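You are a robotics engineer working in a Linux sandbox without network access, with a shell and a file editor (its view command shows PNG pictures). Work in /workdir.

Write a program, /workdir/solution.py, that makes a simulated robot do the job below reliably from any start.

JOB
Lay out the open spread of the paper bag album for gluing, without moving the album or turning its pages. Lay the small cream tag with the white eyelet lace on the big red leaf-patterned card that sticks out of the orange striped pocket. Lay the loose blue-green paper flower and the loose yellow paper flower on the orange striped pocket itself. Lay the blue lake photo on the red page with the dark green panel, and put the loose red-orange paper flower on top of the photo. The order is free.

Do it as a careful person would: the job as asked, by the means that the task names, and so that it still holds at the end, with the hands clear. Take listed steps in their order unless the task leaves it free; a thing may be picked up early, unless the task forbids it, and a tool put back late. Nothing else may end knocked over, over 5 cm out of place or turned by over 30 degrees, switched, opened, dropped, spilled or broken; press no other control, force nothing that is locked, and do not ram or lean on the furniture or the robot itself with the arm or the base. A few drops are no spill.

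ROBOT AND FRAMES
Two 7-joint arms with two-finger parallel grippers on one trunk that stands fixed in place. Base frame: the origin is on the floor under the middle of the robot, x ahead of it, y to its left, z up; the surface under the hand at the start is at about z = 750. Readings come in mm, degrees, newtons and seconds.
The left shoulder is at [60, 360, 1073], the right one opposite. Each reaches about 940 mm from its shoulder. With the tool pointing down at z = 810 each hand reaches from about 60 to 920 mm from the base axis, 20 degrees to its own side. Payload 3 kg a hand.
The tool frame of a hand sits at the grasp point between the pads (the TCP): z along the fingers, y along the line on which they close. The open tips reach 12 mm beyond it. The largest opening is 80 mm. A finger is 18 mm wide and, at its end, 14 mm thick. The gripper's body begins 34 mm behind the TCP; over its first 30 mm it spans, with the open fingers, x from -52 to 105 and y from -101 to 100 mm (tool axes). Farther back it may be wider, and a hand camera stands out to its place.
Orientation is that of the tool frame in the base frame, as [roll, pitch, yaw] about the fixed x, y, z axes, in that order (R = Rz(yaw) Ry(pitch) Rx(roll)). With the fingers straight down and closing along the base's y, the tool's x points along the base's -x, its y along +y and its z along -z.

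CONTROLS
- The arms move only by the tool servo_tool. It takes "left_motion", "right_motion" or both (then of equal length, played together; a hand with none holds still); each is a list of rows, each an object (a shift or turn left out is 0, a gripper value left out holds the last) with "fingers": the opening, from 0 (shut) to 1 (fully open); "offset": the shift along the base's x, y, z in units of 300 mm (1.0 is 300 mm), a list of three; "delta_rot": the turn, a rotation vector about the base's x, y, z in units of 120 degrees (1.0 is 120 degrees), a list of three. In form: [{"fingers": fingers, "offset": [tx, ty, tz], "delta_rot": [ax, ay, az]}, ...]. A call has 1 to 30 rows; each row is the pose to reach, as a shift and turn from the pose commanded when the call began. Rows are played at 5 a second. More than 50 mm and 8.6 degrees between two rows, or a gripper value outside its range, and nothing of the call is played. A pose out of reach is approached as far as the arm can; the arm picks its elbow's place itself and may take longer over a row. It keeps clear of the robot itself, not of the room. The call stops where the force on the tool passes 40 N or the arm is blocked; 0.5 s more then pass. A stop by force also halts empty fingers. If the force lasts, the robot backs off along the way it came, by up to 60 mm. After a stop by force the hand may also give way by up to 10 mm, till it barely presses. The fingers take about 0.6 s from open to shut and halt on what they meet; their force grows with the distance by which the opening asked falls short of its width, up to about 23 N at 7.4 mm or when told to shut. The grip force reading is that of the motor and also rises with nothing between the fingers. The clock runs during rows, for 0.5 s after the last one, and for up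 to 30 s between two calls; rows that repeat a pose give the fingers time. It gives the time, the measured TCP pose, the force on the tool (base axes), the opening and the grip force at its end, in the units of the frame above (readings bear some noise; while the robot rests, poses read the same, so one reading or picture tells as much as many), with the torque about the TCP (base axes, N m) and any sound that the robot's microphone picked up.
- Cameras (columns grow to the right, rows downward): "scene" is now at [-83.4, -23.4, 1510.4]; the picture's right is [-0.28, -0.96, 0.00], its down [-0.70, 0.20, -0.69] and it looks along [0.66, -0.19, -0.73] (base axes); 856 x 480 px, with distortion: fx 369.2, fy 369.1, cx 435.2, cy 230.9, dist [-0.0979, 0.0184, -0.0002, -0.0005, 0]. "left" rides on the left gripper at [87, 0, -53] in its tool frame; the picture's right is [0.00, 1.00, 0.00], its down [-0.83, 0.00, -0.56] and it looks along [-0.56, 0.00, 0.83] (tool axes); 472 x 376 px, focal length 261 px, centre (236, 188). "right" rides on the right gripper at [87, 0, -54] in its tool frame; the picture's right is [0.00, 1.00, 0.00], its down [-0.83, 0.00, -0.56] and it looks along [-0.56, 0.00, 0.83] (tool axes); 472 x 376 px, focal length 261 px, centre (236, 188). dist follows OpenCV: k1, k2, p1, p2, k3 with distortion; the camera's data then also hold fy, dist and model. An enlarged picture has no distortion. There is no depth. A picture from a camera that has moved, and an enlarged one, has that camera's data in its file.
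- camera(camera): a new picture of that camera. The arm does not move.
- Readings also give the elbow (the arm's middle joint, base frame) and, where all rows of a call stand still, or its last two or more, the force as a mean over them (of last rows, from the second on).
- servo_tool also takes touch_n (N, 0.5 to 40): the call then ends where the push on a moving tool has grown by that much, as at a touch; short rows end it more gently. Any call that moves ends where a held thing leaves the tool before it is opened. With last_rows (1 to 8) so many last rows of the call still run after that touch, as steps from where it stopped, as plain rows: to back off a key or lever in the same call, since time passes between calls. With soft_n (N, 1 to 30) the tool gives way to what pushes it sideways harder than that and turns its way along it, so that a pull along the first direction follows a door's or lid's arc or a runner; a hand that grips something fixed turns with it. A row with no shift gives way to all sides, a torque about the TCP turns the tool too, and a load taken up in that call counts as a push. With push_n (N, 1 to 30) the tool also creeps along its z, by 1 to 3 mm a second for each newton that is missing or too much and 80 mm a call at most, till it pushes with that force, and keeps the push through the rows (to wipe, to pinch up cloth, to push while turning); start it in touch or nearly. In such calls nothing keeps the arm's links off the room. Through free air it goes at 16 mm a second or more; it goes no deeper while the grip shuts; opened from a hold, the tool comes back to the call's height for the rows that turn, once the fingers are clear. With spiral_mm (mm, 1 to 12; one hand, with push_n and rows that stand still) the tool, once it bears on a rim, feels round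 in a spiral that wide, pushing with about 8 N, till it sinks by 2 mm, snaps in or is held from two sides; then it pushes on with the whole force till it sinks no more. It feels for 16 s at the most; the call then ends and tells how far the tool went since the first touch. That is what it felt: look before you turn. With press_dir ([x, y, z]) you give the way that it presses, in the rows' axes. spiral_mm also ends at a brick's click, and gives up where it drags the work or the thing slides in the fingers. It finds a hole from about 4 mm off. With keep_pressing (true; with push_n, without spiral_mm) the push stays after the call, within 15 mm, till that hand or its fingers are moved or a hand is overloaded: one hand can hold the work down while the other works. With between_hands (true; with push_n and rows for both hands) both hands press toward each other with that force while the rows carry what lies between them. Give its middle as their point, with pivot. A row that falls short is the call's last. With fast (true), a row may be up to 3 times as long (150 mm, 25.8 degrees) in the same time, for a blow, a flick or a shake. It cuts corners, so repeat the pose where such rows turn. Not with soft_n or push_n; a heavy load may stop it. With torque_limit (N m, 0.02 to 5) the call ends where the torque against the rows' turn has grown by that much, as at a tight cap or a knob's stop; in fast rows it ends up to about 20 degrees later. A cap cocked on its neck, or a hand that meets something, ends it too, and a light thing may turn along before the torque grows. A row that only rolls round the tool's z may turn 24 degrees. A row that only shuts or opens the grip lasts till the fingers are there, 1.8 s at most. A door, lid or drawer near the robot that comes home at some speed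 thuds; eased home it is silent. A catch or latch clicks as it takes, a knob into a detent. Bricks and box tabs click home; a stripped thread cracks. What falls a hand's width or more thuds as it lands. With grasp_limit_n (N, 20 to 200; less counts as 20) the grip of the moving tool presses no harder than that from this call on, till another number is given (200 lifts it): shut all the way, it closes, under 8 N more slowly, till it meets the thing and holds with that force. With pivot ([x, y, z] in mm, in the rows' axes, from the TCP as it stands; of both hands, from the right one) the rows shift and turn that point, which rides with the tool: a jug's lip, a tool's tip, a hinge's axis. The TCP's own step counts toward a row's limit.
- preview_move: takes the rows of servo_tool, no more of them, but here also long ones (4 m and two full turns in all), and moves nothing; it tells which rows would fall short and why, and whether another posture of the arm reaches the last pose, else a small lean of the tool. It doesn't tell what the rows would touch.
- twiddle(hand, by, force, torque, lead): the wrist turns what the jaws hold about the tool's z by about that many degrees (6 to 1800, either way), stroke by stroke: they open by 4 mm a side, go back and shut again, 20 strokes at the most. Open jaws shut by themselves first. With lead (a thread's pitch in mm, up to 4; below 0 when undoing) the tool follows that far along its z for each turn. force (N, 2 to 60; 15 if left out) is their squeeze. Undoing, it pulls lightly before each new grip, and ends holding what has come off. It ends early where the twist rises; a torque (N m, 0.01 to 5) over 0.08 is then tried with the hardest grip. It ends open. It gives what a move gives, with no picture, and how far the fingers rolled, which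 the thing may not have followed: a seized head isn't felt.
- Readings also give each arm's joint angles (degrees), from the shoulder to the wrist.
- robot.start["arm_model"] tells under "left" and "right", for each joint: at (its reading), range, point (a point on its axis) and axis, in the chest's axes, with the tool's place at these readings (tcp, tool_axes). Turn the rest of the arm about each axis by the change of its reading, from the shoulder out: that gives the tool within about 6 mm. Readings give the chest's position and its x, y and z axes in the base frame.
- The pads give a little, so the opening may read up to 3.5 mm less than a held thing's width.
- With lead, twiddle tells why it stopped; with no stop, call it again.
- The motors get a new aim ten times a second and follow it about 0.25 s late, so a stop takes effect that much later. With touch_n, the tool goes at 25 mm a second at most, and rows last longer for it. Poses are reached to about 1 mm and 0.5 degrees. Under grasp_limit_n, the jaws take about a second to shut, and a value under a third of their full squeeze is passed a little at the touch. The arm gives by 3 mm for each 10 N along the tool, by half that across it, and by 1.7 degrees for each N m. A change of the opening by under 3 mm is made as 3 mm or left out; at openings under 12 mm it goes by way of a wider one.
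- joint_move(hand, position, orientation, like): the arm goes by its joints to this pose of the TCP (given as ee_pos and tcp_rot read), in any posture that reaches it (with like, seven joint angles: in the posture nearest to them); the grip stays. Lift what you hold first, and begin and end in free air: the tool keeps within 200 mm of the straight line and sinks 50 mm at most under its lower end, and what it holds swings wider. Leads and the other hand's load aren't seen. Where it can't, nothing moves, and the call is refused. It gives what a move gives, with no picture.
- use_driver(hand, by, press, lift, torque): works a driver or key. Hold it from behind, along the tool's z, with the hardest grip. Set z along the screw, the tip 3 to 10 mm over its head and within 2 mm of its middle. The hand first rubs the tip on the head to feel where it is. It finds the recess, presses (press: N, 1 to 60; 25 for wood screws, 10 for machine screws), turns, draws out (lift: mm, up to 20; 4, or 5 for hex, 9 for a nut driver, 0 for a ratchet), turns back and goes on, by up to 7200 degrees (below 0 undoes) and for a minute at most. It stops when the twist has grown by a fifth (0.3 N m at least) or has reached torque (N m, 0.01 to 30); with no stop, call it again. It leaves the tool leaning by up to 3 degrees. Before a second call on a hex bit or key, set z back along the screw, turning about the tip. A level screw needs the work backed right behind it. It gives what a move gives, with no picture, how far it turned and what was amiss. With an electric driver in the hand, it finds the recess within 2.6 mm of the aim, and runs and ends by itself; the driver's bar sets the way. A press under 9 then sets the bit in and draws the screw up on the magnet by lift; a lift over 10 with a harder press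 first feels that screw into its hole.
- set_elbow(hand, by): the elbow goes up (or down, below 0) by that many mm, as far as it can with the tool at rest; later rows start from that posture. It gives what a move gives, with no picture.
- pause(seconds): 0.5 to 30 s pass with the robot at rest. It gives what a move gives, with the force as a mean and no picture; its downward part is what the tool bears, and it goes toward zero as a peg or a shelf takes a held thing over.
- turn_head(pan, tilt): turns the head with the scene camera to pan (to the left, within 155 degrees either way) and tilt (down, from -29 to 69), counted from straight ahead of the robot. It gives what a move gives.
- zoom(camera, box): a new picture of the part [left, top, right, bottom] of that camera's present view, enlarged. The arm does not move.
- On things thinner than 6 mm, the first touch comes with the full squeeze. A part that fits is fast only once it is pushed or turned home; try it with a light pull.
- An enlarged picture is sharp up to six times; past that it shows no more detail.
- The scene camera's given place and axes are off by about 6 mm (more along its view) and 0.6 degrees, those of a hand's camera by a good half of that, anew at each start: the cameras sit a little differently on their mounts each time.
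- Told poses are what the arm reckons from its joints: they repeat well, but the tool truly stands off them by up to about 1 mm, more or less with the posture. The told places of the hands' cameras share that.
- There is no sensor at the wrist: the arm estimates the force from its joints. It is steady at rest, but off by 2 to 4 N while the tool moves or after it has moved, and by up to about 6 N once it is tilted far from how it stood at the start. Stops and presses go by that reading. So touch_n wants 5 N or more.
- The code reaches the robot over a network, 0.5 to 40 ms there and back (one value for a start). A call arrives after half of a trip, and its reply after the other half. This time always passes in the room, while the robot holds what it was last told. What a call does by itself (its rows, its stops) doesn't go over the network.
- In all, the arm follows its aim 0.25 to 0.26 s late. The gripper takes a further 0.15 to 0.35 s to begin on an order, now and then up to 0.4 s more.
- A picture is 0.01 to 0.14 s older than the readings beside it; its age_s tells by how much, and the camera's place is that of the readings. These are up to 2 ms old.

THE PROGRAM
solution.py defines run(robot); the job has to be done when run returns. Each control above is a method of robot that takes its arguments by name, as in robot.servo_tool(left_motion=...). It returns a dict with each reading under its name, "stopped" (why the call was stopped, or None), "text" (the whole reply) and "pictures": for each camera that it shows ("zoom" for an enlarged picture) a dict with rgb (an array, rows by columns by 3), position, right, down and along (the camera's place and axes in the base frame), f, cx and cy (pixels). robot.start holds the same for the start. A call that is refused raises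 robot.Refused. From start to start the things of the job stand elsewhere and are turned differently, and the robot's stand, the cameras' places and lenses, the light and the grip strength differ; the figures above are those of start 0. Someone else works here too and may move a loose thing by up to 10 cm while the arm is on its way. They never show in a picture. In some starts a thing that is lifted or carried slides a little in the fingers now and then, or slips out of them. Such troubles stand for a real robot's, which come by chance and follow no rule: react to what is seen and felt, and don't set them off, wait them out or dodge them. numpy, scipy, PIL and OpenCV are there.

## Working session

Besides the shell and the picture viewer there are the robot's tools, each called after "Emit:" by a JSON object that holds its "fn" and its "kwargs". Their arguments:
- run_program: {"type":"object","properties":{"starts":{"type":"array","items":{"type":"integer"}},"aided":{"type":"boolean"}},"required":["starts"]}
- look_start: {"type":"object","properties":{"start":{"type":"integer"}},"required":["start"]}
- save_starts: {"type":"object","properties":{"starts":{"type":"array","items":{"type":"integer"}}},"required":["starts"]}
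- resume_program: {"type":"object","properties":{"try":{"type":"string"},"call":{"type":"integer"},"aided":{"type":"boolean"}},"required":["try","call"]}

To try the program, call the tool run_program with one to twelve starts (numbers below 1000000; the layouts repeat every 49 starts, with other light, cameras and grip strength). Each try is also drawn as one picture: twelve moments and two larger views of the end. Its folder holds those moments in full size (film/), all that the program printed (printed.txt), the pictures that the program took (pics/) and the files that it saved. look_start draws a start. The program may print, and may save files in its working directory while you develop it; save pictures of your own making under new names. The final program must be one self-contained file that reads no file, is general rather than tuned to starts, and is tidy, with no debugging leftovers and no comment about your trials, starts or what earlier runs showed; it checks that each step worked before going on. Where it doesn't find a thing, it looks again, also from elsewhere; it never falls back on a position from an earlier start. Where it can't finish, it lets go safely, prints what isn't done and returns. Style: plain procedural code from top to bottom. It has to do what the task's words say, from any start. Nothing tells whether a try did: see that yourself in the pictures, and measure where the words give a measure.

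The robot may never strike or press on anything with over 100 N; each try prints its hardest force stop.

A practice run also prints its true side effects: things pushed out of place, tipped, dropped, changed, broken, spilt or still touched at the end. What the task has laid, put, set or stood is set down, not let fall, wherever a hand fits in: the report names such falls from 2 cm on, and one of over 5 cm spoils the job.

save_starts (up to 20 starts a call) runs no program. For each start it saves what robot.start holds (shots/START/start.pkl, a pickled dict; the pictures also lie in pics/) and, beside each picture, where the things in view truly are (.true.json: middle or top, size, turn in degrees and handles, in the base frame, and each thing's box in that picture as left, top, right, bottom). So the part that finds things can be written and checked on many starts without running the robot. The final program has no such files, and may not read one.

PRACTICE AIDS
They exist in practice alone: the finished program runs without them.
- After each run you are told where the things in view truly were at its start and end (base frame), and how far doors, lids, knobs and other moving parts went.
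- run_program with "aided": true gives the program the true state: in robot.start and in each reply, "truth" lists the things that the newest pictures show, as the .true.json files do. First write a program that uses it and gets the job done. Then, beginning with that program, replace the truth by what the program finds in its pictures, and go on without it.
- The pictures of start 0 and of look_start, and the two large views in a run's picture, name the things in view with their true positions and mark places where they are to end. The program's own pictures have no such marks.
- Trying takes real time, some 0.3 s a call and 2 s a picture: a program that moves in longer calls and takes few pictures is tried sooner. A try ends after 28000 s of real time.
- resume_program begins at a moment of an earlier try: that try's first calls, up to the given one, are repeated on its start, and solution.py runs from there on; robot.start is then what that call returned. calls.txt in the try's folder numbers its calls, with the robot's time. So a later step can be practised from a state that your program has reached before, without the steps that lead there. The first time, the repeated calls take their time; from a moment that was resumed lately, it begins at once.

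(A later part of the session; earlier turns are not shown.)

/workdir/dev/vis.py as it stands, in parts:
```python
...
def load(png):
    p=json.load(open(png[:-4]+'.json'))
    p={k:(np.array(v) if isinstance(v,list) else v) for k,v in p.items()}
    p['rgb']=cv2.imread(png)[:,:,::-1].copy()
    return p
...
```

```bash
cd /workdir && cat dev/p3.py
```

```text
# ---------------------------------------------------------------- planning

def corners(photo):
    return np.array([photo["at"] + long * heading(photo["yaw"]) + short * heading(photo["yaw"] + 90)
                     for long in (-51, 51) for short in (-38, 38)])


def in_place(name, things):
    thing = things.get(name)
    if thing is None or thing["on"] == TABLE:
        return False
    if name == TAG:
        return inset(thing["at"], CARD) > 15
    if name == PHOTO:
        return inset(corners(thing), PAGE).min() > -8
    if name == RED:
        if not in_place(PHOTO, things):
            return False
        offset, yaw = thing["at"] - things[PHOTO]["at"], things[PHOTO]["yaw"]
        return abs(offset @ heading(yaw)) < 37 and abs(offset @ heading(yaw + 90)) < 24
    other = things.get(YELLOW if name == BLUE else BLUE)
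    return inset(thing["at"], POCKET) > 13 and not (name == YELLOW and other and apart(other["at"], thing["at"]) < 28)


def goals_for(name, things):
    """Places on the album for the tag or a flower, as (point, height), the best first."""
    if name == TAG:
        return [(from_album(along, -90), CARD_TOP) for along in (4, -6, -16)]
    if name == RED:
        return [(things[PHOTO]["at"], PAGE_TOP + 0.5)]
    other = things.get(YELLOW if name == BLUE else BLUE)
    if other is None or inset(other["at"], POCKET) < -10:
        return [(from_album(along, -3), POCKET_TOP) for along in (24, 14, 4, -5)]
    taken = to_album(other["at"])[0]
    spots = [along for along in (taken - 46, taken + 46, taken - 41, taken + 41) if abs(along) < 60]
    return [(from_album(along, -3), POCKET_TOP) for along in spots]


def to_path(xy, photo):
    """How far a point is from the way that the photo will slide."""
    turning_place = np.array([state["edge"] + 75, SCOOP_Y])
    way = np.vstack([np.linspace(photo["at"], turning_place, 40), np.linspace(turning_place, turning_place - [65, 0], 5)])
    return np.linalg.norm(way - xy, axis=1).min()


def free_spots(name, things):
    """Clear places on the table that both hands reach, off the photo's way, as (point, height)."""
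    spots = [np.array([state["edge"] + x, y]) for y in (-110, -40, 30, 100, -180, 170) for x in (130, 190, 80)]
    others = [(thing["at"], 125 if other in (TAG, PHOTO) else 70) for other, thing in things.items() if other != name]
    sliding = PHOTO in things and name == RED and not in_place(PHOTO, things)
    return [(spot, TABLE) for spot in spots
            if all(apart(spot, place) > room + 40 * (name == TAG) for place, room in others)
            and inset(spot, COVERS) < -60 and not (sliding and to_path(spot, things[PHOTO]) < 115)]


def finger_room(name, things, aim):
    """The least distance from the open fingers and the dipping camera to anything else that stands up."""
    fingers = [aim[:2] + side * heading(aim[3] + 90) for side in (-34, 34)]
    rooms = [25.0]
    for other, thing in things.items():
        if other not in (name, PHOTO):
            rooms += [apart(finger, thing.get("lace", thing["at"])) - (42 if other == TAG else 30) for finger in fingers]
    if things[name]["on"] == TABLE:
        rooms += [-inset(finger, COVERS) - 12 for finger in fingers]
        if aim[4:] @ heading(aim[3]) > 3:
            rooms.append(-inset(aim[:2] - 105 * heading(aim[3]), COVERS) - 45)
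    return min(rooms)


def flower_grasp(hand, name, things):
    """The most upright pose over a flower that is in reach and leaves the fingers room."""
    thing = things[name]
    options = []
    for spin in range(-90, 91, 15):
        yaw = azimuth(hand, thing["at"]) + spin
        for lean in (0, -6, 6, -12, 12, -20):
            xy = thing["at"] - TIP * np.sin(np.radians(lean)) * heading(yaw)
            aim = pose(xy, thing["on"] + tip_depth(lean) + 0.5, yaw, lean)
            options.append((min(finger_room(name, things, aim), 10) - abs(spin) / 30 - abs(lean) / 2, aim))
    options.sort(key=lambda option: -option[0])
    return next((aim for _, aim in options[:50] if reaches(hand, aim, moved(aim, z=50))), None)


def flower_release(hand, goals):
    """The pose that lays a flower on the best goal within reach, and what it costs."""
    spine = bearing(state["album"]["along"])
    for limit in (20, 25, 30):
        for rank, (xy, height) in enumerate(goals):
            yaw = azimuth(hand, xy) if height == TABLE else np.clip(wrap(azimuth(hand, xy), spine), spine - 25, spine + 25)
            for lean in range(0, 11 if height == TABLE else limit + 1, 5):
                aim = pose(xy - lean / 6 * heading(yaw), height + tip_depth(lean) + 2 + lean / 10, yaw, lean)
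                if reaches(hand, moved(aim, *(6 * heading(yaw)), 30)):
                    return aim, lean + 6 * rank
    return None, np.inf


def tag_grasp(hand, tag, roll):
    for lean in (0, -8, 8, -15, 15):
        aim = pose(tag["lace"], tag["on"] + tip_depth(lean) + 1, tag["yaw"] + roll, lean)
        if reaches(hand, aim, moved(aim, z=50)):
            return aim
    return None


def tag_release(hand, goals, roll):
    """The poses that set the hanging tag's tip down and draw it back till it lies flat, and what they cost."""
    spine = bearing(state["album"]["along"])
    for limit in (20, 25, 30):
        for rank, (xy, height) in enumerate(goals):
            yaw = azimuth(hand, xy) if height == TABLE else np.clip(wrap(azimuth(hand, xy), spine), spine - 15, spine + 15)
            for lean in range(0, 11 if height == TABLE else limit + 1, 5):
                way = [pose(xy + ahead * heading(yaw), height + tip_depth(lean) + up, yaw + roll, lean, yaw)
                       for ahead, up in ((8, 98), (4, 80), (-22, 60), (-42, 34), (-53, 12), (-55, 5))]
                if reaches(hand, moved(way[0], *(6 * heading(yaw))), way[-1]):
                    return way, lean + 6 * rank
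    return None, np.inf


def plan(hand, name, things, goals):
    """How one hand would take the tag or a flower and lay it on one of the goals, or None."""
    if name != TAG:
        release, cost = flower_release(hand, goals)
        grasp = None if release is None else flower_grasp(hand, name, things)
        if grasp is None:
            return None
        return {"hand": hand, "grasp": grasp, "release": [release], "cost": cost + 2 * np.linalg.norm(grasp[4:])}
    options = []
    for roll in (0, 180):
        grasp = tag_grasp(hand, things[TAG], roll)
        release, cost = (None, np.inf) if grasp is None else tag_release(hand, goals, roll)
        if release is not None:
            cost += 3 * np.linalg.norm(grasp[4:]) + roll / 9
            options.append({"hand": hand, "grasp": grasp, "release": release, "cost": cost})
    return min(options, key=lambda option: option["cost"], default=None)


def best_plan(name, things, goals):
    options = [option for option in (plan(hand, name, things, goals) for hand in SIDE) if option]
    return min(options, default=None,
               key=lambda option: option["cost"] + apart(option["grasp"], shoulder(option["hand"])) / 100)


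# ---------------------------------------------------------------- the tag and the flowers

def hover_over(name, things, goals, chosen):
    """Look at a thing from above, come down, and see that it still lies between the open fingers."""
    hand = chosen["hand"]
    park(other_hand(hand))
    for again in range(4):
        before = things[name]
        fly(hand, lookout(hand, before.get("lace", before["at"]), before["on"] + 130, chosen["grasp"][3]))
        thing = things[name] = look_closely(hand, name, before) or (before if before["on"] != TABLE else None)
        chosen = thing and plan(hand, name, things, goals)
        if not chosen:
            raise Trouble("it is no longer where the %s hand can take it" % hand)
        if apart(before["at"], thing["at"]) > 30:
            continue
        move(hand, moved(chosen["grasp"], z=75), moved(chosen["grasp"], z=28), width=46 if name == TAG else 52)
        if again and apart(before["at"], thing["at"]) < 5:
            return chosen
        check = look_closely(hand, name, thing)
        if check and apart(check["at"], thing["at"]) < 9 and abs(wrap(check.get("yaw", 0) - thing.get("yaw", 0))) < 10:
            return chosen
    raise Trouble("it does not stay in one place")


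def pick_up(name, chosen):
    """Touch the surface beside a flower or the tag's lace with the fingertips and shut them there."""
    hand, grasp = chosen["hand"], chosen["grasp"]
    move(hand, moved(grasp, z=7), step=10)
    touch = feel_down(hand, grasp)
    move(hand, np.r_[grasp[:2], touch[2] + 0.3, grasp[3:]])
    set_fingers(hand, 0, grasp_limit_n=200 if name == TAG else 20)
    state["holding"] = (hand, name)
    if not holds(hand, name):
        raise Trouble("the fingers did not catch it")


def holds(hand, name):
    low, high = (0.4, 12) if name == TAG else (26, 40)
    return low < opening(hand) < high


def carry(hand, name, to, height):
    """Lift the load to a height and take it over to a pose."""
    now = hand_pose(hand)
    outward = heading(azimuth(hand, now)) * np.clip(345 - apart(now, shoulder(hand)), 0, 30)
    move(hand, moved(now, z=20), moved(now, *outward, max(height - now[2], 25)), step=12)
    move(hand, np.r_[to[:2], max(height, to[2]), to[3:]], step=20, swing=6)
    if not holds(hand, name):
        state["fell"].add(name)
        raise Trouble("it slipped out of the fingers")


def lay(name, things, goals, chosen):
    """Take the tag or a flower to one of the goals and set it down there."""
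    chosen = hover_over(name, things, goals, chosen)
    hand, release = chosen["hand"], chosen["release"]
    pick_up(name, chosen)
    if name == TAG:
        carry(hand, name, release[0], POCKET_TOP + 110)
        move(hand, *release, step=8)
    else:
        carry(hand, name, release[0], max(chosen["grasp"][2], release[0][2]) + 25)
        move(hand, moved(release[0], z=6), step=10)
        servo(hand, track(hand, release, 1.0, 2.0), touch_n=5)
    set_fingers(hand, 40 if name == TAG else 46)
    del state["holding"]
    state["fell"].discard(name)
    move(hand, moved(hand_pose(hand), z=30), step=10)


def place(name, things, aside=False):
    """Lay a thing on its goal; where no one hand can, or it is only to go aside, lay it on a free spot instead."""
    for goals in [free_spots(name, things)] if aside else [goals_for(name, things), free_spots(name, things)]:
        chosen = best_plan(name, things, goals)
        if chosen:
            note("plan", chosen)
            return lay(name, things, goals, chosen)
    raise Trouble("neither hand can move the %s" % name)


# ---------------------------------------------------------------- the photo

def drag(start, end, width):
    """Press both fingertips on the photo and slide it from one pose of the hand to another."""
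    now = hand_pose("left")
    move("left", np.r_[start[:2], min(now[2], start[2] + 60), start[3:]], moved(start, z=6), width=width)
    feel_down("left", start)
    servo("left", [hand_pose("left")] * 2, push_n=12)
    aims = track("left", [np.r_[end[:2], hand_pose("left")[2], end[3:]]], 5.0, 2.5)
    for first in range(0, len(aims), 27):
        now = hand_pose("left")
        stopped = servo("left", [now] * 3 + [np.r_[aim[:2], now[2], aim[3:]] for aim in aims[first:first + 27]], push_n=12)
        if stopped:
            raise Trouble(stopped)
    move("left", moved(hand_pose("left"), z=25), step=10)


def slide_to_edge(photo):
    """Slide the photo till one short side juts out over the table's edge; gives its place there."""
    park("right")
    edge = measure_edge()
    fly("left", lookout("left", photo["at"], TABLE + 130, wrap(photo["yaw"] - 90, -90, 180)))
    for _ in range(9):
        photo = look_closely("left", PHOTO, photo)
        if photo is None:
            raise Trouble("it is no longer where it was")
        (x, y), askew, z = photo["at"], wrap(photo["yaw"], 0, 180), TABLE + TIP + 0.5
        lined_up = abs(askew) < 12 and abs(y - SCOOP_Y) < 45 and x < edge + 110
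        if lined_up and abs(askew) < 6 and x < edge + SCOOP_INSET + 5:
            return photo
        if lined_up or x < edge + 40:
            grip = photo["at"] + 12 * heading(askew)
            target = edge + SCOOP_INSET if lined_up else edge + 75
            drag(pose(grip, z, askew), pose((target + 12, y), z, 0 if lined_up else askew), 40)
        else:
            yaws = [yaw for yaw in sorted((askew - 90, askew + 90, askew - 270), key=lambda yaw: abs(yaw + 90))
                    if abs(unwound("left", pose(photo["at"], z, yaw))[3] - yaw) < 1 and reaches("left", pose(photo["at"], z, yaw))]
            if not yaws:
                raise Trouble("the photo is out of the left hand's reach")
            drag(pose(photo["at"], z, yaws[0]), pose((edge + 75, SCOOP_Y), z, -90), 64)
        now = hand_pose("left")
        move("left", lookout("left", now[:2], TABLE + 130, now[3]))
        photo = {**photo, "at": now[:2]}
    raise Trouble("the photo would not slide to the table's edge")


def edgewise(tip, toward, pitch, back):
    """The pose with one finger above the other that points along toward and down by pitch at tip, back mm away."""
    aim = pose(tip, tip[2], toward - 90, 90 - pitch, toward)
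    return moved(aim, *(-back * axes_of(aim)[:, 2]))


def under_rim(foot, toward, slope, pitch, width, lap):
    """The pose whose lower finger bears the photo's raised side, lap mm from its tip, with the other side at foot."""
    rim = foot + 102 * np.r_[-heading(toward) * np.cos(np.radians(slope)), np.sin(np.radians(slope))]
    aim = edgewise(rim, toward, pitch, TIP - lap)
    return moved(aim, *(axes_of(aim)[:, 1] * width / 2))


def hinge(foot, toward, first, last):
    """Go smoothly from one slope, pitch, width and lap of under_rim to another."""
    change = np.abs(np.subtract(last, first))
    steps = np.linspace(first, last, int(np.ceil(max(change[0] / 2.5, change[2] / 4))) + 1)
    stopped = servo("left", [under_rim(foot, toward, *step) for step in steps], steps[:, 2])
    if stopped:
        raise Trouble(stopped)


def scoop(photo):
    """Slip the lower finger under the photo's jutting side, tip the photo up on it and shut the fingers on its faces."""
    toward = wrap(photo["yaw"], 0, 180)
    foot = np.r_[photo["at"] + 51 * heading(toward), TABLE + 0.5]
    ready, under = under_rim(foot, toward, 0, 38, 64, -8), under_rim(foot, toward, 0, 38, 64, LAP)
    fly("left", pose(ready[:2] + [30, 0], TABLE + 150, -90))
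    move("left", moved(ready, z=70), width=80, step=20)
    move("left", ready, under, step=5, touch_n=8)
    hinge(foot, toward, (-3, 38, 80, LAP), (38, 38, 80, LAP))
    hinge(foot, toward, (38, 38, 80, LAP), (38, 38, 12, LAP))
    set_fingers("left", 0, grasp_limit_n=200)
    state["holding"] = ("left", PHOTO)
    move("left", moved(hand_pose("left"), 15, 0, 20), step=8)
    if opening("left") > 3 or look_closely("left", PHOTO, photo):
        raise Trouble("the fingers did not catch it")


def lay_photo():
    """Stand the photo's free side on the red page, lower the held side on the lower finger and draw that away."""
    across = np.r_[state["album"]["across"], 0]
    foot, toward = np.r_[state["album"]["panel"], PAGE_TOP] - 51 * across, bearing(-across)
    standing = edgewise(foot, toward, 48, 94)
    move("left", edgewise(np.array([state["edge"] + 170, 50, TABLE + 25]), 0, 68, 94),
         moved(standing, *(-125 * state["album"]["along"]), 12), moved(standing, z=12), step=20, swing=6)
    touch = feel_down("left", standing, slack=8)
    length = np.clip((touch[2] + 2 - PAGE_TOP) / np.sin(np.radians(48)), 84, 104)
    foot[:2] = touch[:2] + length * axes_of(standing)[:2, 2]
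    lap = 102 + TIP - length
    move("left", under_rim(foot, toward, 48, 48, 0, lap))
    del state["holding"]
    hinge(foot, toward, (48, 48, 12, lap), (48, 48, 80, lap))
    hinge(foot, toward, (48, 48, 80, lap), (11, 54, 80, 14))
    low = hand_pose("left")
    move("left", moved(low, *(25 * across)), step=3)
    move("left", moved(low, *(55 * across + 80 * UP)))
    move("left", pose(hand_pose("left")[:2], 900, toward - 70))


def place_photo(things):
    photo = things[PHOTO]
    if photo["on"] != TABLE:
        raise Trouble("the photo lies askew on the album")
    for name in (TAG, BLUE, YELLOW, RED):
        if name in things and things[name]["on"] == TABLE and to_path(things[name]["at"], photo) < 95:
            return place(name, things, aside=True)
    scoop(slide_to_edge(photo))
    lay_photo()


# ---------------------------------------------------------------- the job

def let_go():
    """Set down whatever a hand still holds, open it and lift both hands clear."""
    hand, name = state.pop("holding", (None, None))
    if hand:
        state["now"] = state["robot"].pause(seconds=1)
        if name == PHOTO or holds(hand, name):
            now = hand_pose(hand)
            servo(hand, track(hand, [np.r_[now[:2], TABLE + TIP, now[3:]]], 2.0, 2.0), touch_n=5)
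        set_fingers(hand, 50)
    for hand in SIDE:
        rise(hand, 900)


def run(robot):
    state.clear()
    state.update({"robot": robot, "now": robot.start, "fell": set(), "camera error": dict.fromkeys(SIDE, np.zeros(3))})
    undone, tries = list(ORDER), dict.fromkeys(ORDER, 0)
    try:
        learn_the_place()
        for hand in SIDE:
            true_up(hand, state["first finds"])
        while True:
            things = survey()
            undone = [name for name in ORDER if not in_place(name, things) or name in state["fell"] - {PHOTO}]
            due = [name for name in undone if name in things and tries[name] < 7 and (name != RED or PHOTO not in undone)]
            if not due:
                break
            name = due[0]
            tries[name] += 1
            try:
                if name == PHOTO:
                    place_photo(things)
                else:
                    place(name, things)
            except (Trouble, robot.Refused) as trouble:
                print("%s: %s" % (name, trouble))
                let_go()
        park("left")
        park("right")
    except (Trouble, robot.Refused) as trouble:
        print("Stopped: %s" % trouble)
        let_go()
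    print("Not done: " + ", ".join(undone) if undone else "All five things lie in their places.")
```

```bash
cd /workdir && cat dev/p2.py; cat dev/dbg.py dev/build.sh dev/ed.py
```

```text
# ---------------------------------------------------------------- seeing

def project(picture, points):
    """Pixel columns and rows of points; those behind the camera fall outside the picture."""
    offset = points - np.array(picture["position"])
    depth = np.maximum(offset @ picture["along"], 1e-3)
    x, y = offset @ picture["right"] / depth, offset @ picture["down"] / depth
    k1, k2 = picture.get("dist", (0, 0))[:2]
    square = np.minimum(x * x + y * y, 3)
    scale = 1 + k1 * square + k2 * square ** 2
    return picture["f"] * x * scale + picture["cx"], picture.get("fy", picture["f"]) * y * scale + picture["cy"]


def top_view(pictures, low, high, height, step=1.0):
    """The pictures laid on a level plane, with redness, blueness and lightness as logarithms against the table's."""
    grid = np.stack(np.meshgrid(np.arange(low[0], high[0], step), np.arange(low[1], high[1], step), indexing="ij"), -1)
    tint, seen = np.zeros(grid.shape[:2] + (3,), np.float32), np.zeros(grid.shape[:2], bool)
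    for picture in pictures:
        columns, rows = project(picture, np.dstack([grid, np.full(seen.shape, height)]))
        size = picture["rgb"].shape
        inside = (columns > 2) & (columns < size[1] - 2) & (rows > 2) & (rows < size[0] - 2)
        smooth = cv2.GaussianBlur(picture["rgb"].astype(np.float32), (0, 0), 0.8)
        maps = [np.clip(pixels - 0.5, -10, 2000).astype(np.float32) for pixels in (columns, rows)]
        red, green, blue = np.log(cv2.remap(smooth, *maps, cv2.INTER_LINEAR) + 4).transpose(2, 0, 1)
        colours = np.dstack([red - green, blue - green, green])
        if (inside & seen).any():
            colours -= np.median((colours - tint)[inside & seen], axis=0)
        tint[inside] = colours[inside]
        seen |= inside
    tint -= table_colour(tint, seen & (grid[..., 0] > state.get("edge", 0)), step)
    tint[~seen] = 0
    return {"grid": grid, "step": step, "height": height, "seen": seen, "eye": np.array(pictures[0]["position"]),
            "red": tint[..., 0], "blue": tint[..., 1], "light": tint[..., 2],
            "open": seen & (grid[..., 0] > state.get("edge", 0) - 55)}


def table_colour(tint, valid, step):
    """The bare table's colour at each place: the commonest colour, followed through the changes of the light."""
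    stride = int(round(4 / step))
    coarse, valid = tint[::stride, ::stride], valid[::stride, ::stride]
    if valid.sum() < 20:
        raise Trouble("the camera does not see the table")
    colours = coarse[valid & (coarse[..., 2] >= np.percentile(coarse[valid][:, 2], 30))]
    counts, reds, blues = np.histogram2d(colours[:, 0], colours[:, 1], bins=60, range=[[-0.6, 0.9], [-1.2, 0.3]])
    row, column = np.unravel_index(np.argmax(cv2.GaussianBlur(counts, (0, 0), 1.5)), counts.shape)
    distance = np.hypot(colours[:, 0] - reds[row] - 0.012, colours[:, 1] - blues[column] - 0.012)
    table = np.median(colours[distance < distance.min() + 0.08], axis=0) + np.zeros_like(coarse)
    for tolerance, spread in ((0.09, 90), (0.09, 90), (0.08, 70), (0.08, 50), (0.07, 40)):
        offset = coarse - table
        plain = valid & (np.hypot(offset[..., 0], offset[..., 1]) < tolerance) & (np.abs(offset[..., 2]) < 0.8)
        weight = plain.astype(np.float32)[..., None]
        sums = cv2.GaussianBlur(np.dstack([offset * weight, weight]), (0, 0), spread / (stride * step))
        table += sums[..., :3] / (sums[..., 3:] + 0.01)
    return cv2.resize(table, tint.shape[1::-1], interpolation=cv2.INTER_LINEAR)


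def disc(view, radius):
    size = 2 * int(round(radius / view["step"])) + 1
    return cv2.getStructuringElement(cv2.MORPH_ELLIPSE, (size, size))


def rectangles(view, mask, join, trim):
    """Middle, bearing of the long side, size and filled share of each patch, after closing gaps and trimming strays."""
    mask = cv2.morphologyEx(mask.astype(np.uint8), cv2.MORPH_OPEN, disc(view, 1.5))
    mask = cv2.morphologyEx(mask, cv2.MORPH_CLOSE, disc(view, join))
    mask = cv2.morphologyEx(mask, cv2.MORPH_OPEN, disc(view, trim))
    count, labels, stats, _ = cv2.connectedComponentsWithStats(mask)
    found = []
    for label in range(1, count):
        area = stats[label, cv2.CC_STAT_AREA] * view["step"] ** 2
        if area > 600:
            middle, sides, angle = cv2.minAreaRect(view["grid"][labels == label].astype(np.float32))
            found.append({"at": np.array(middle), "yaw": wrap(angle + 90 * (sides[1] > sides[0]), 0, 180),
                          "size": np.array([max(sides), min(sides)]), "filled": area / (sides[0] * sides[1] + 1)})
    return found


def best_fit(found, size, slack):
    fitting = [one for one in found if np.all(np.abs(one["size"] - size) < slack) and one["filled"] > 0.6]
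    return min(fitting, key=lambda one: np.abs(one["size"] - size).sum(), default=None)


def find_flower(view, name):
    """The place that looks most like a round patch of the flower's colour and size."""
    red, blue = view["red"], view["blue"]
    if name == BLUE:
        mask = (red < -0.18) & (np.abs(blue - 0.04) < 0.17)
    elif name == YELLOW:
        mask = (red > 0.0) & (red < 0.29) & (blue < -0.9)
    else:
        mask = (red > 0.45) & (blue < -0.4) & (blue > -1.35)
    span = np.arange(-25, 25.1, view["step"])
    radius = np.hypot(*np.meshgrid(span - span.mean(), span - span.mean()))
    inner, ring = (radius < 17) & (radius > 4), (radius > 19.5) & (radius < 25)
    score = cv2.filter2D((mask & view["open"]).astype(np.float32), -1, inner / inner.sum() - ring / ring.sum())
    peak = np.unravel_index(np.argmax(score), score.shape)
    if score[peak] < 0.6:
        return None
    near = (np.linalg.norm(view["grid"] - view["grid"][peak], axis=2) < 8) & (score > score[peak] - 0.08)
    return {"at": view["grid"][near].mean(axis=0), "score": score[peak]}


def find_photo(view):
    """The rectangle around the blue of the lake and the sky."""
    doubtful = (view["grid"][..., 0] < state["edge"] + 8) | (view["light"] < -0.75)
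    limit = np.where(doubtful, np.clip(0.25 * view["light"] - 0.14, -0.22, -0.04), -0.04)
    blue = (view["blue"] - view["red"] > 0.2) & (view["red"] < limit)
    return best_fit(rectangles(view, blue & view["open"], 9, 3), (96, 70), 13)


def find_tag(view):
    """The cream patch of the tag's size with lace at one end; its yaw points from the lace to the tag."""
    step, album = view["step"], album_outline(view)
    cream = cv2.GaussianBlur(view["red"] - view["blue"] + 0.15 * view["light"], (0, 0), 1.2 / step)
    pale = view["open"] & (view["light"] > np.where(album, -0.35, -0.7))
    creamier = cv2.morphologyEx(cream, cv2.MORPH_TOPHAT, disc(view, 28)) > 0.125
    face = np.where(album, cream > -0.1, creamier) & (cream < 0.5) & pale
    ripple = np.abs(view["light"] - cv2.GaussianBlur(view["light"], (0, 0), 2.5 / step))
    lace = (cv2.GaussianBlur(ripple, (0, 0), 2.5 / step) > 0.025) & (cream < 0.12) & view["open"]
    lace = cv2.morphologyEx(lace.astype(np.uint8), cv2.MORPH_CLOSE, disc(view, 2))
    lace = np.where(album, view["open"] & (cream < 0.44), cv2.morphologyEx(lace, cv2.MORPH_OPEN, disc(view, 7)) > 0)
    best = None
    for patch in rectangles(view, face, 4, 15):
        if not (53 < patch["size"][0] < 84 and 35 < patch["size"][1] < 48 and patch["filled"] > 0.7):
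            continue
        for yaw in (patch["yaw"], patch["yaw"] + 180):
            middle = patch["at"] + heading(yaw) * (patch["size"][0] / 2 - 38)
            back, side = (middle - view["grid"]) @ heading(yaw), (view["grid"] - middle) @ heading(yaw + 90)
            pleats = lace & (back > 43) & (back < 68) & (np.abs(side) < 30)
            area = (pleats.sum() + (pleats & album).sum()) * step ** 2
            if area > 320 and (best is None or area > best["score"]):
                best = {"at": middle, "yaw": yaw, "score": area, "size": patch["size"],
                        "lace": middle - PINCH * heading(yaw) + np.median(side[pleats]) * heading(yaw + 90)}
    return best


def find(view, name):
    if name == TAG:
        return find_tag(view)
    return find_photo(view) if name == PHOTO else find_flower(view, name)


def find_album(pictures, low, high):
    """The album's frame, from the orange pocket and the green panel beside it."""
    view = top_view(pictures, low, high, POCKET_TOP, 1.5)
    pocket = best_fit(rectangles(view, (np.abs(view["red"] - 0.38) < 0.13) & (view["blue"] < -1.05), 1.5, 6), (156, 76), 18)
    view = top_view(pictures, low, high, PAGE_TOP, 1.5)
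    green = (view["red"] < 0.35) & (view["blue"] < -0.25) & (view["light"] < -0.7)
    panel = best_fit(rectangles(view, green, 3, 12), (110, 100), 18)
    if pocket is None or panel is None or abs(apart(pocket["at"], panel["at"]) - 154) > 20:
        return None
    across = heading(wrap(pocket["yaw"] + 90, bearing(panel["at"] - pocket["at"]), 180))
    return {"middle": pocket["at"], "across": across, "along": heading(bearing(across) - 90), "panel": panel["at"]}


def find_edge(view):
    """The x of the table's near edge: the first lasting change to darker or redder on the way toward the robot."""
    rows = np.flatnonzero(view["seen"].mean(axis=1) > 0.2)
    gap, edges = int(round(3 / view["step"])), []
    for sign in (view["light"], -2 * view["red"]):
        profile = np.array([np.median(sign[row, view["seen"][row]]) for row in rows])
        for index in range(len(profile) - 1 - 3 * gap, 3 * gap, -1):
            if np.median(profile[index:index + 3 * gap]) - profile[index - 2 * gap:index].max() > 0.18:
                around = profile[index - 2 * gap:index + 2 * gap]
                edges.append(view["grid"][rows[index - 2 * gap + np.argmax(np.diff(around))], 0, 0] + view["step"] / 2)
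                break
    return max(edges, default=None)


def along_ray(view, xy, height):
    """Where the camera's ray through a point of the view meets another height."""
    eye = view["eye"]
    return eye[:2] + (xy - eye[:2]) * (eye[2] - height) / (eye[2] - view["height"])


def album_outline(view):
    """The part of a view that the album covers."""
    parts = ((STRIPED_SIDE, POCKET_TOP), (RED_SIDE, PAGE_TOP), (COVERS, TABLE))
    return np.any([inset(along_ray(view, view["grid"], height), area) > -2 for area, height in parts], axis=0)


def settled(view, thing):
    """A find with the height of the surface that it lies on, and its place corrected for that height."""
    for area, height in ((((-80, 80), (-38, 70)), POCKET_TOP), (STRIPED_SIDE, CARD_TOP), (RED_SIDE, PAGE_TOP), (None, TABLE)):
        place = along_ray(view, thing["at"], height + 2)
        if area is None or inset(place, area) > 0:
            lace = {"lace": thing["lace"] + place - thing["at"]} if "lace" in thing else {}
            return {**thing, **lace, "at": place, "on": height}


def scene_pictures():
    """Enlarged pictures of the table's left, right and far parts, with both hands out of the way."""
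    robot = state["robot"]
    park("left")
    park("right")
    pictures = []
    for xs, ys in (((250, 760), (-40, 680)), ((250, 760), (-680, 40)), ((570, 1080), (-400, 400))):
        columns, rows = project(state["scene"], np.array([[x, y, TABLE] for x in xs for y in ys]))
        box = [int(columns.min()), int(rows.min()), int(columns.max()), int(rows.max())]
        pictures.append(dict(robot.zoom(camera="scene", box=box)["pictures"]["zoom"]))
    return pictures


def table_view(pictures):
    """A top view of the whole table, shifted to agree with what the hand's camera saw."""
    shifted = [{**picture, "position": np.array(picture["position"]) + state["scene shift"]} for picture in pictures]
    return top_view(shifted, (state["edge"] - 60, -680), (1080, 680), TABLE + 2, 1.5)


def hand_picture(hand):
    picture = state["robot"].camera(camera=hand)["pictures"][hand]
    error = axes_of(hand_pose(hand)) @ state["camera error"][hand]
    return {**picture, "position": np.array(picture["position"]) - error}


def lookout(hand, xy, z, yaw):
    """A pose above a point from which the hand's camera sees it."""
    facing = azimuth(hand, xy)
    for spin in (yaw, facing):
        for lean, back in ((0, 0), (-12, 0), (-22, 0), (0, 50), (10, 80)):
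            aim = pose(xy - back * heading(facing), z, spin, lean, facing)
            if reaches(hand, aim):
                return aim
    raise Trouble("the %s hand cannot look at %s" % (hand, np.round(xy)))


def learn_the_place():
    """Measure the album and the table's edge, and keep a view of the bare album."""
    robot = state["robot"]
    park("left")
    park("right")
    for tilt in (48, 42, 54):
        state["now"] = robot.turn_head(pan=0, tilt=tilt)
        state["scene"] = robot.camera(camera="scene")["pictures"]["scene"]
        pictures = scene_pictures()
        rough = find_album(pictures, (450, -550), (1080, 550))
        for hand in ("right", "left"):
            middle = rough["middle"] + 40 * rough["across"] if rough else np.array([800.0, SIDE[hand] * 60.0])
            fly(hand, lookout(hand, middle - [180, 0], 1020, 0))
            album = find_album([hand_picture(hand)], middle - 300, middle + 300)
            if album:
                break
            park(hand)
        if album:
            shift = (album["middle"] + album["panel"] - rough["middle"] - rough["panel"]) / 2 if rough else np.zeros(2)
            edge = find_edge(top_view(pictures, (200, -250), (album["middle"][0] - 200, 250), TABLE, 1.5))
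            if edge is not None:
                park(hand)
                state.update({"album": album, "edge": edge + shift[0], "scene shift": np.r_[shift, 0]})
                view = table_view(pictures)
                view["open"] &= ~album_outline(view)
                state.update({"first pictures": pictures, "first finds": things_in(view, ORDER)})
                note("place", {k: state[k] for k in ("album", "edge", "scene shift")})
                return
    raise Trouble("the album or the table's edge was not found")


def things_in(view, names):
    finds = {name: find(view, name) for name in names}
    return {name: settled(view, thing) for name, thing in finds.items() if thing}


def scene_view():
    """A top view of the table, open to search only where the loose things first lay or something has changed since."""
    view, first = table_view(scene_pictures()), table_view(state["first pictures"])
    colour = np.hypot(view["red"] - first["red"], 0.6 * (view["blue"] - first["blue"]))
    change = np.maximum(colour, 0.35 * np.abs(view["light"] - first["light"]))
    on_table = cv2.dilate((cv2.blur(change, (7, 7)) > 0.06).astype(np.uint8), disc(view, 45)) > 0
    for name in ORDER:
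        thing = state["first finds"].get(name)
        on_table |= np.linalg.norm(view["grid"] - thing["at"], axis=2) < 90 if thing else True
    view["open"] = np.where(album_outline(view), cv2.blur(change, (3, 3)) > 0.09, on_table) & view["open"]
    return view


def survey():
    """Find the loose things, on the table or on the album; look with the hands for those that are missing."""
    things = things_in(scene_view(), ORDER)
    for hand, ahead, y in (("right", 60, -330), ("right", 230, -110), ("left", 230, 130), ("left", 60, 350)):
        missing = [name for name in ORDER if name not in things]
        if missing:
            spot = np.array([state["edge"] + ahead, y])
            park(other_hand(hand))
            fly(hand, lookout(hand, spot, 1000, 0))
            view = top_view([hand_picture(hand)], spot - [90, 300], spot + [350, 300], TABLE + 2, 1.5)
            view["open"] &= ~album_outline(view)
            things.update(things_in(view, missing))
    note("survey", things)
    return things


def look_closely(hand, name, thing):
    """Find a thing again in the hand's camera, near where it was last seen; gives None if it is not there."""
    height = thing["on"] + (1.0 if name in (TAG, PHOTO) else 3.5)
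    view = top_view([hand_picture(hand)], thing["at"] - 190, thing["at"] + 190, height)
    if thing["on"] == TABLE:
        view["open"] &= ~album_outline(view)
    else:
        view["open"] &= np.linalg.norm(view["grid"] - thing["at"], axis=2) < (100 if name in (TAG, PHOTO) else 32)
    found = find(view, name)
    note("look", {name: found})
    return found and {**thing, **found}


def true_up(hand, things):
    """Learn how the hand's camera really sits, from how far a flower seems to move as the hand turns half round over it."""
    flowers = [name for name in (BLUE, RED, YELLOW) if name in things and things[name]["on"] == TABLE]
    for name in sorted(flowers, key=lambda name: abs(apart(things[name]["at"], shoulder(hand)) - 560)) * 2:
        aims = [pose(things[name]["at"], TABLE + 130, azimuth(hand, things[name]["at"]) + SIDE[hand] * spin) for spin in (60, -120)]
        seen = []
        for aim in aims if reaches(hand, *aims) else []:
            fly(hand, aim)
            seen.append(look_closely(hand, name, things[name]))
        if len(seen) == 2 and all(seen) and apart(seen[0]["at"], seen[1]["at"]) < 18:
            state["camera error"][hand] = axes_of(aims[1]).T @ np.r_[seen[1]["at"] - seen[0]["at"], 0] / 2
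            note("camera error", state["camera error"][hand])
            break
    park(hand)


def measure_edge():
    """Look at the table's front from outside it, where the photo is to be taken."""
    for ahead, aside in ((25, 0), (5, 60), (40, -60)):
        edge = state["edge"]
        fly("left", lookout("left", np.array([edge + ahead, SCOOP_Y + aside]), TABLE + 130, 0))
        seen = find_edge(top_view([hand_picture("left")], (edge - 50, SCOOP_Y - 130), (edge + 45, SCOOP_Y + 130), TABLE))
        note("edge", seen)
        if seen is not None:
            state["edge"] = seen
            return seen
    raise Trouble("the table's edge was not seen from close by")




def trace(h):
    r=state['now']
    with open('trace.txt','a') as f:
        print(h[0],'t',r['clock'],r[h+'_ee_pos'],np.round(hand_pose(h)[3:]),'F',r[h+'_ft_force'],'w',r[h+'_gripper_width'],r[h+'_gripper_force'],'J',[int(j) for j in r[h+'_joint angles']],(r['stopped'] or '')[:150],[ (k,v) for k,v in r.items() if 'sound' in k or 'hear' in k or 'short' in k] or '',file=f)
        if 'truth' in r:
            print('      ',[(x['name'][-6:],[int(c) for c in x['centre']],x.get('yaw'),x.get('tilt')) for x in r['truth'] if x['name'] in('paper flower','lace tag','old lake photo') and np.linalg.norm(np.array(x['centre'])-r[h+'_ee_pos'])<130],file=f)
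def note(what,x):
    def fmt(v):
        if isinstance(v,dict): return '{'+' '.join(f'{k}:{fmt(u)}' for k,u in v.items())+'}'
        if isinstance(v,list): return fmt(v[0])
        if isinstance(v,(np.ndarray,float,np.floating)): return str(np.round(np.array(v,float),1 if np.ndim(v) else 2))
        return str(v)
    with open('trace.txt','a') as f: print('##',what,fmt(x),file=f)
cd /workdir && cat dev/p1.py dev/p2.py dev/p3.py dev/dbg.py > solution.py && python3 -c "import solution"
def sub(f,old,new):
    s=open(f).read(); assert s.count(old)>=1,(f,old); open(f,'w').write(s.replace(old,new))
def between(f,a,b,new):
    s=open(f).read(); i=s.index(a); j=s.index(b,i) if b else len(s); open(f,'w').write(s[:i]+new+s[j:])
p1,p2,p3='/workdir/dev/p1.py','/workdir/dev/p2.py','/workdir/dev/p3.py'
```

```bash
cd /workdir && ls; ls -d runs/* 2>/dev/null | tail; cat dev/tr.py; python3 dev/tr.py 020_start5 150 212 150
```

```text
dev
pics
runs
shots
solution.py
start0
tmp
runs/019_start15
runs/019_start4
runs/019_start6
runs/019_start9
runs/020_start10
runs/020_start2
runs/020_start3
runs/020_start5
runs/020_start7
runs/020_start8
import sys,re
run=sys.argv[1]; a=float(sys.argv[2]); b=float(sys.argv[3]); W=int(sys.argv[4]) if len(sys.argv)>4 else 200
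import glob
f=glob.glob(f'/workdir/runs/{run}/trace.txt')[0]
t=0; out=[]
for l in open(f):
    l=l.rstrip()
    if l.startswith('   '):
        if out and a<=t<=b and l.strip()!='[]': out[-1]=out[-1][:W-60]+' '+re.sub(r"[' ]",'',l.strip())
        continue
    m=re.match(r'[lr] t ([\d.]+)',l)
    if m: t=float(m.group(1))
    l=re.sub(r' +',' ',l).replace(', ',',').replace('the force on the tool changed by as much as was asked','TOUCH'); l=re.sub(r'; the commanded pose.*','',l); l=re.sub(r'stopped in row \d+ \(\w+ hand\): ','',l)
    if a<=t<=b: out.append(l)
print('\n'.join(o[:W+60] for o in out))
l t 150.8 [346.8,18.0,763.1] [0. 0. 0.] F [7.2,-0.7,14.7] w 39.5 0.1 J [46,23,2,145,-5,11, [(photo,[335,18,750],0.0,0)]
l t 152.0 [343.2,19.9,781.1] [-0. -0. 0.] F [0.0,0.4,-2.4] w 39.5 0.1 J [45,19,3,146,-5,14 [(photo,[332,19,750],0.0,0)]
l t 153.5 [342.6,19.9,900.2] [-0. -0. 0.] F [-0.4,0.2,-0.4] w 39.5 0.1 J [43,0,7,148,0,32,50]
l t 156.4 [400.0,539.9,1019.9] [25. -0. -0.] F [1.1,-0.4,-1.7] w 39.5 0.0 J [-27,-24,0,152,0,52,-2]
## survey {tag:{at:[779.5 -88.3] yaw:33.69 score:697.5 size:[70.7 40.4] lace:[ 736.8 -121.6] on:785.0} blue-green flower:{at:[773.5 -12.5] score:0.99 on:788.0} yellow flower:{at:[733.4 -30.1] score:0.93 on:788.
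l t 160.2 [343.4,19.9,879.7] [ 0. 0. -0.] F [1.5,1.4,-1.9] w 39.5 0.0 J [40,2,10,148,-1,28,51]
## edge 319.45
l t 163.1 [338.4,18.4,879.7] [-90. -0. 0.] F [-0.8,-0.2,-1.9] w 39.5 0.0 J [36,2,14,148,-1 [(photo,[332,19,750],0.0,0)]
## look {photo:{at:[331.9 18.2] yaw:0.0 size:[95. 70.] filled:0.88}}
l t 164.4 [315.1,18.0,900.2] [-90. 0. 0.] F [1.7,-1.4,-0.9] w 39.5 0.1 J [52,-2,0,151,0,31,-36]
l t 166.5 [284.8,18.2,857.5] [-90. 52. -0.] F [-0.5,1.9,0.7] w 79.8 0.1 J [55,5,14,154,-94 [(photo,[332,19,750],0.0,0)]
l t 171.3 [310.2,18.4,768.6] [-90. 52. 0.] F [0.6,2.5,-0.4] w 79.8 0.1 J [57,24,9,146,-106 [(photo,[332,19,750],0.0,0)]
l t 175.4 [336.9,18.1,837.8] [-90. 52. 0.] F [1.6,1.5,-0.1] w 79.8 0.1 J [53,12,8,149,-102 [(photo,[345,19,781],0.0,37)]
l t 179.6 [315.7,18.6,809.9] [-90. 52. 0.] F [0.9,1.1,-0.2] w 11.8 0.0 J [55,16,9,149,-103 [(photo,[348,19,780],0.0,36)]
l t 180.5 [315.7,18.6,809.9] [-90. 52. 0.] F [1.0,1.0,-0.1] w 0.4 34.2 J [55,16,9,149,-103 [(photo,[350,19,783],0.0,38)]
l t 181.8 [330.0,18.6,830.6] [-90. 52. 0.] F [0.2,0.6,-1.3] w 0.4 33.7 J [53,12,9,149,-102 [(photo,[365,19,803],0.0,38)]
## look {photo:None}
l t 188.5 [646.1,117.8,850.1] [-157. 16. -39.] F [-2.1,2.0,-1.5] w 0.4 33.7 J [-5,49,14,91 [(photo,[658,90,817],-67.0,48)]
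l t 189.5 [679.5,133.4,850.7] [-157. 16. -39.] F [-2.6,1.1,-2.2] w 0.4 34.1 J [-15,59,34,7 [(photo,[691,106,818],-66.0,48)]
l t 193.1 [679.3,133.4,838.8] [-157. 17. -39.] F [-2.2,0.9,1.8] w 0.4 34.4 J [-13,59,30,75 [(photo,[691,106,806],-66.0,47)]
l t 193.8 [679.2,133.4,839.8] [-157. 17. -39.] F [-2.3,0.4,0.0] w 0.4 33.9 J [-13,59,30,76 [(photo,[691,106,807],-66.0,48)]
l t 196.8 [684.3,115.2,857.7] [-156. 18. -38.] F [-1.2,0.6,0.1] w 56.2 0.0 J [-12,58,33,74 [(photo,[691,103,805],-67.0,45)]
l t 198.0 [685.4,110.6,862.4] [-157. 18. -38.] F [-1.1,-1.8,-1.4] w 80.2 0.1 J [-11,58,32, [(photo,[690,104,803],-67.0,42)]
l t 200.4 [676.1,133.4,862.7] [-157. 18. -38.] F [-0.3,-0.8,-0.9] w 80.2 0.2 J [-13,55,28, [(photo,[686,113,769],-66.0,1)]
l t 201.5 [665.9,150.2,911.1] [-157. 18. -38.] F [-1.2,0.2,-1.3] w 80.2 0.1 J [-20,50,37,83,-162,-33,10]
l t 206.1 [399.9,540.6,1019.5] [25. 0. -0.] F [1.0,0.9,0.0] w 80.2 0.0 J [-27,-25,0,152,0,52,-2]
## survey {tag:{at:[779.3 -89.2] yaw:34.51 score:760.5 size:[70.4 40.6] lace:[ 735.7 -121.1] on:785.0} blue-green flower:{at:[773.6 -12.5] score:0.99 on:788.0} yellow flower:{at:[733.7 -30.3] score:0.93 on:788.
## plan {hand:right grasp:[549.7 -86.8 762.5 29.1 0. 0. ] release:[686.2 113.2 783. 37.1 0. 0. ] cost:0.0}
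r t 209.5 [548.9,-86.2,879.9] [29. 0. 0.] F [-0.6,-1.8,-0.2] w 45.6 0.1 J [29,18,0,125,0,3 [(flower,[544,-89,752],34.0,0)]
## look {red-orange flower:{at:[543.1 -88.8] score:0.97}}
r t 210.9 [543.9,-89.5,790.2] [29. -0. 0.] F [0.5,0.1,-0.4] w 51.7 0.0 J [28,29,0,125,0,25 [(flower,[544,-89,752],34.0,0)]
## look {red-orange flower:{at:[545.9 -86.9] score:0.93}}
```

```bash
cd /workdir && grep -n "^l t 1[89]\|^l t 20[01]" runs/020_start5/trace.txt | cut -c1-220; python3 - <<'E'
import pickle
s=pickle.load(open('shots/0/start.pkl','rb'))
print(s['arm_model']['left']['range'])
E
for r in runs/020_start* runs/019_start*; do echo $r; grep -A7 "^## look {photo:None}" $r/trace.txt | grep "^l t" | tail -4 | sed 's/F \[[^]]*\]//' | cut -c1-160; done; cat runs/020_start5/printed.txt
```

```text
13:l t 19.0 [519.4, 63.8, 880.1] [-153.    0.    0.] F [-0.3, -0.1, -1.5] w 80.2 0.0 J [30, 16, 2, 128, -1, 35, -119]  
180:l t 180.5 [315.7, 18.6, 809.9] [-90.  52.   0.] F [1.0, 1.0, -0.1] w 0.4 34.2 J [55, 16, 9, 149, -103, 49, 71]  
182:l t 181.8 [330.0, 18.6, 830.6] [-90.  52.   0.] F [0.2, 0.6, -1.3] w 0.4 33.7 J [53, 12, 9, 149, -102, 47, 67]  
185:l t 188.5 [646.1, 117.8, 850.1] [-157.   16.  -39.] F [-2.1, 2.0, -1.5] w 0.4 33.7 J [-5, 49, 14, 91, -125, -32, -19]  
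187:l t 189.5 [679.5, 133.4, 850.7] [-157.   16.  -39.] F [-2.6, 1.1, -2.2] w 0.4 34.1 J [-15, 59, 34, 75, -163, -33, 9]  
189:l t 193.1 [679.3, 133.4, 838.8] [-157.   17.  -39.] F [-2.2, 0.9, 1.8] w 0.4 34.4 J [-13, 59, 30, 75, -155, -33, 3] stopped in row 15 (left hand): the force on the tool changed by as much as was asked; the commanded 
191:l t 193.8 [679.2, 133.4, 839.8] [-157.   17.  -39.] F [-2.3, 0.4, 0.0] w 0.4 33.9 J [-13, 59, 30, 76, -155, -33, 3]  
193:l t 196.8 [684.3, 115.2, 857.7] [-156.   18.  -38.] F [-1.2, 0.6, 0.1] w 56.2 0.0 J [-12, 58, 33, 74, -162, -32, 11]  
195:l t 198.0 [685.4, 110.6, 862.4] [-157.   18.  -38.] F [-1.1, -1.8, -1.4] w 80.2 0.1 J [-11, 58, 32, 73, -162, -33, 11]  
197:l t 200.4 [676.1, 133.4, 862.7] [-157.   18.  -38.] F [-0.3, -0.8, -0.9] w 80.2 0.2 J [-13, 55, 28, 79, -151, -32, 1]  
199:l t 201.5 [665.9, 150.2, 911.1] [-157.   18.  -38.] F [-1.2, 0.2, -1.3] w 80.2 0.1 J [-20, 50, 37, 83, -162, -33, 10]  
[[-164.0, 164.0], [-99.0, 99.0], [-164.0, 164.0], [6.0, 174.0], [-164.0, 164.0], [-33.0, 179.0], [-209.0, 119.0]]
runs/020_start10
l t 170.5 [691.6, 114.5, 849.9] [-156.   17.  -38.]  w 0.3 31.0 J [-42, 68, 60, 110, -56, 15, -115]  
l t 171.4 [723.6, 129.4, 851.2] [-156.   17.  -38.]  w 0.3 30.8 J [-42, 72, 62, 104, -53, 19, -121]  
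l t 175.1 [723.7, 129.9, 838.6] [-156.   17.  -38.]  w 0.3 31.4 J [-41, 72, 60, 104, -54, 18, -121] stopped in row 16 (left hand): the force on the tool changed
l t 175.8 [723.8, 128.8, 840.2] [-156.   17.  -38.]  w 0.3 31.0 J [-41, 72, 60, 104, -54, 18, -121]  
runs/020_start2
l t 191.0 [696.6, 68.6, 850.6] [-156.   17.  -39.]  w 0.4 23.7 J [-35, 67, 57, 106, -54, 13, -113]  
l t 191.9 [729.5, 82.1, 850.9] [-156.   17.  -38.]  w 0.4 23.8 J [-35, 71, 60, 100, -52, 18, -118]  
l t 195.0 [730.5, 82.7, 840.2] [-156.   17.  -38.]  w 0.4 23.9 J [-34, 72, 59, 99, -52, 17, -119] stopped in row 13 (left hand): the force on the tool changed b
l t 195.7 [730.2, 82.2, 841.7] [-157.   16.  -39.]  w 0.4 23.2 J [-34, 72, 59, 99, -52, 18, -119]  
runs/020_start3
l t 220.6 [693.4, 166.3, 849.8] [-156.   17.  -38.]  w 0.0 40.0 J [-50, 69, 62, 112, -55, 18, -121]  
l t 221.5 [727.0, 180.5, 851.2] [-157.   17.  -39.]  w 0.0 40.2 J [-49, 73, 64, 106, -52, 23, -127]  
l t 225.0 [726.5, 181.7, 839.7] [-157.   17.  -39.]  w 0.0 39.9 J [-49, 74, 63, 106, -52, 22, -128] stopped in row 15 (left hand): the force on the tool changed
l t 225.7 [726.4, 180.7, 840.9] [-156.   17.  -38.]  w 0.0 39.6 J [-48, 74, 63, 105, -52, 22, -127]  
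runs/020_start5
l t 188.5 [646.1, 117.8, 850.1] [-157.   16.  -39.]  w 0.4 33.7 J [-5, 49, 14, 91, -125, -32, -19]  
l t 189.5 [679.5, 133.4, 850.7] [-157.   16.  -39.]  w 0.4 34.1 J [-15, 59, 34, 75, -163, -33, 9]  
l t 193.1 [679.3, 133.4, 838.8] [-157.   17.  -39.]  w 0.4 34.4 J [-13, 59, 30, 75, -155, -33, 3] stopped in row 15 (left hand): the force on the tool changed b
l t 193.8 [679.2, 133.4, 839.8] [-157.   17.  -39.]  w 0.4 33.9 J [-13, 59, 30, 76, -155, -33, 3]  
runs/020_start7
l t 196.7 [692.5, 163.0, 851.1] [-156.   17.  -39.]  w 0.4 27.8 J [-50, 70, 62, 113, -55, 18, -122]  
l t 197.6 [726.1, 176.1, 850.4] [-156.   17.  -38.]  w 0.4 27.7 J [-48, 73, 64, 106, -52, 22, -126]  
l t 201.7 [725.6, 178.3, 838.1] [-156.   17.  -39.]  w 0.4 27.8 J [-48, 74, 63, 106, -53, 21, -127] stopped in row 18 (left hand): the force on the tool changed
l t 202.4 [726.2, 176.7, 840.1] [-156.   17.  -38.]  w 0.4 27.1 J [-48, 73, 63, 105, -52, 21, -127]  
runs/020_start8
l t 193.2 [691.2, 112.8, 850.4] [-157.   16.  -39.]  w 0.0 45.0 J [-42, 67, 60, 110, -54, 15, -117]  
l t 194.1 [723.8, 126.9, 850.9] [-157.   17.  -38.]  w 0.0 44.7 J [-41, 71, 61, 104, -52, 19, -122]  
l t 197.6 [723.7, 126.8, 839.7] [-156.   17.  -39.]  w 0.0 44.2 J [-41, 72, 60, 104, -52, 18, -122] stopped in row 15 (left hand): the force on the tool changed
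l t 198.3 [723.7, 127.0, 840.9] [-157.   16.  -39.]  w 0.0 44.5 J [-41, 72, 61, 104, -52, 19, -123]  
runs/019_start15
l t 181.6 [737.8, 113.9, 850.6] [-156.   16.  -39.]  w 0.3 23.5 J [-37, 70, 59, 101, -45, 19, -126]  
l t 182.5 [771.1, 128.9, 849.8] [-157.   17.  -39.]  w 0.3 24.3 J [-36, 74, 61, 93, -44, 23, -131]  
l t 186.2 [771.3, 129.5, 838.8] [-157.   17.  -39.]  w 0.3 23.6 J [-36, 75, 60, 93, -44, 23, -132] stopped in row 16 (left hand): the force on the tool changed 
l t 186.9 [770.7, 128.9, 840.2] [-156.   17.  -38.]  w 0.3 23.7 J [-36, 74, 60, 93, -44, 23, -131]  
runs/019_start4
l t 208.2 [742.3, 164.6, 850.3] [-157.   17.  -38.]  w 0.0 39.0 J [-44, 71, 62, 102, -45, 21, -131]  
l t 209.1 [775.9, 178.4, 850.1] [-156.   17.  -38.]  w 0.0 38.8 J [-42, 74, 63, 95, -43, 26, -135]  
l t 212.9 [776.6, 180.0, 839.1] [-156.   17.  -39.]  w 0.0 38.8 J [-42, 76, 62, 94, -42, 26, -136] stopped in row 16 (left hand): the force on the tool changed 
l t 213.6 [776.6, 178.9, 840.3] [-157.   17.  -38.]  w 0.0 38.9 J [-41, 75, 62, 94, -43, 26, -136]  
runs/019_start6
l t 270.9 [749.5, 113.0, 850.0] [-157.   16.  -39.]  w 0.0 43.1 J [-36, 71, 60, 98, -44, 20, -127]  
l t 271.8 [783.5, 126.9, 850.6] [-157.   17.  -39.]  w 0.0 42.3 J [-35, 75, 61, 90, -43, 25, -132]  
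l t 275.5 [783.3, 126.9, 839.2] [-157.   17.  -39.]  w 0.0 42.8 J [-34, 76, 61, 90, -43, 24, -133] stopped in row 16 (left hand): the force on the tool changed 
l t 276.2 [783.1, 125.9, 840.7] [-157.   16.  -39.]  w 0.0 42.9 J [-34, 76, 61, 90, -42, 25, -133]  
runs/019_start9
l t 193.4 [740.3, 168.0, 850.8] [-156.   17.  -38.]  w 0.3 23.0 J [-44, 71, 62, 103, -45, 21, -130]  
l t 194.3 [774.0, 182.4, 850.1] [-156.   17.  -38.]  w 0.3 23.0 J [-43, 74, 63, 95, -43, 26, -134]  
l t 197.5 [773.5, 184.2, 840.5] [-156.   17.  -38.]  w 0.3 22.8 J [-42, 75, 62, 95, -43, 25, -135] stopped in row 14 (left hand): the force on the tool changed 
l t 198.2 [773.6, 183.1, 842.0] [-156.   17.  -38.]  w 0.3 23.1 J [-42, 75, 62, 95, -43, 25, -135]  
photo: the left hand fell short of its aim
photo: the left hand fell short of its aim
All five things lie in their places.
```

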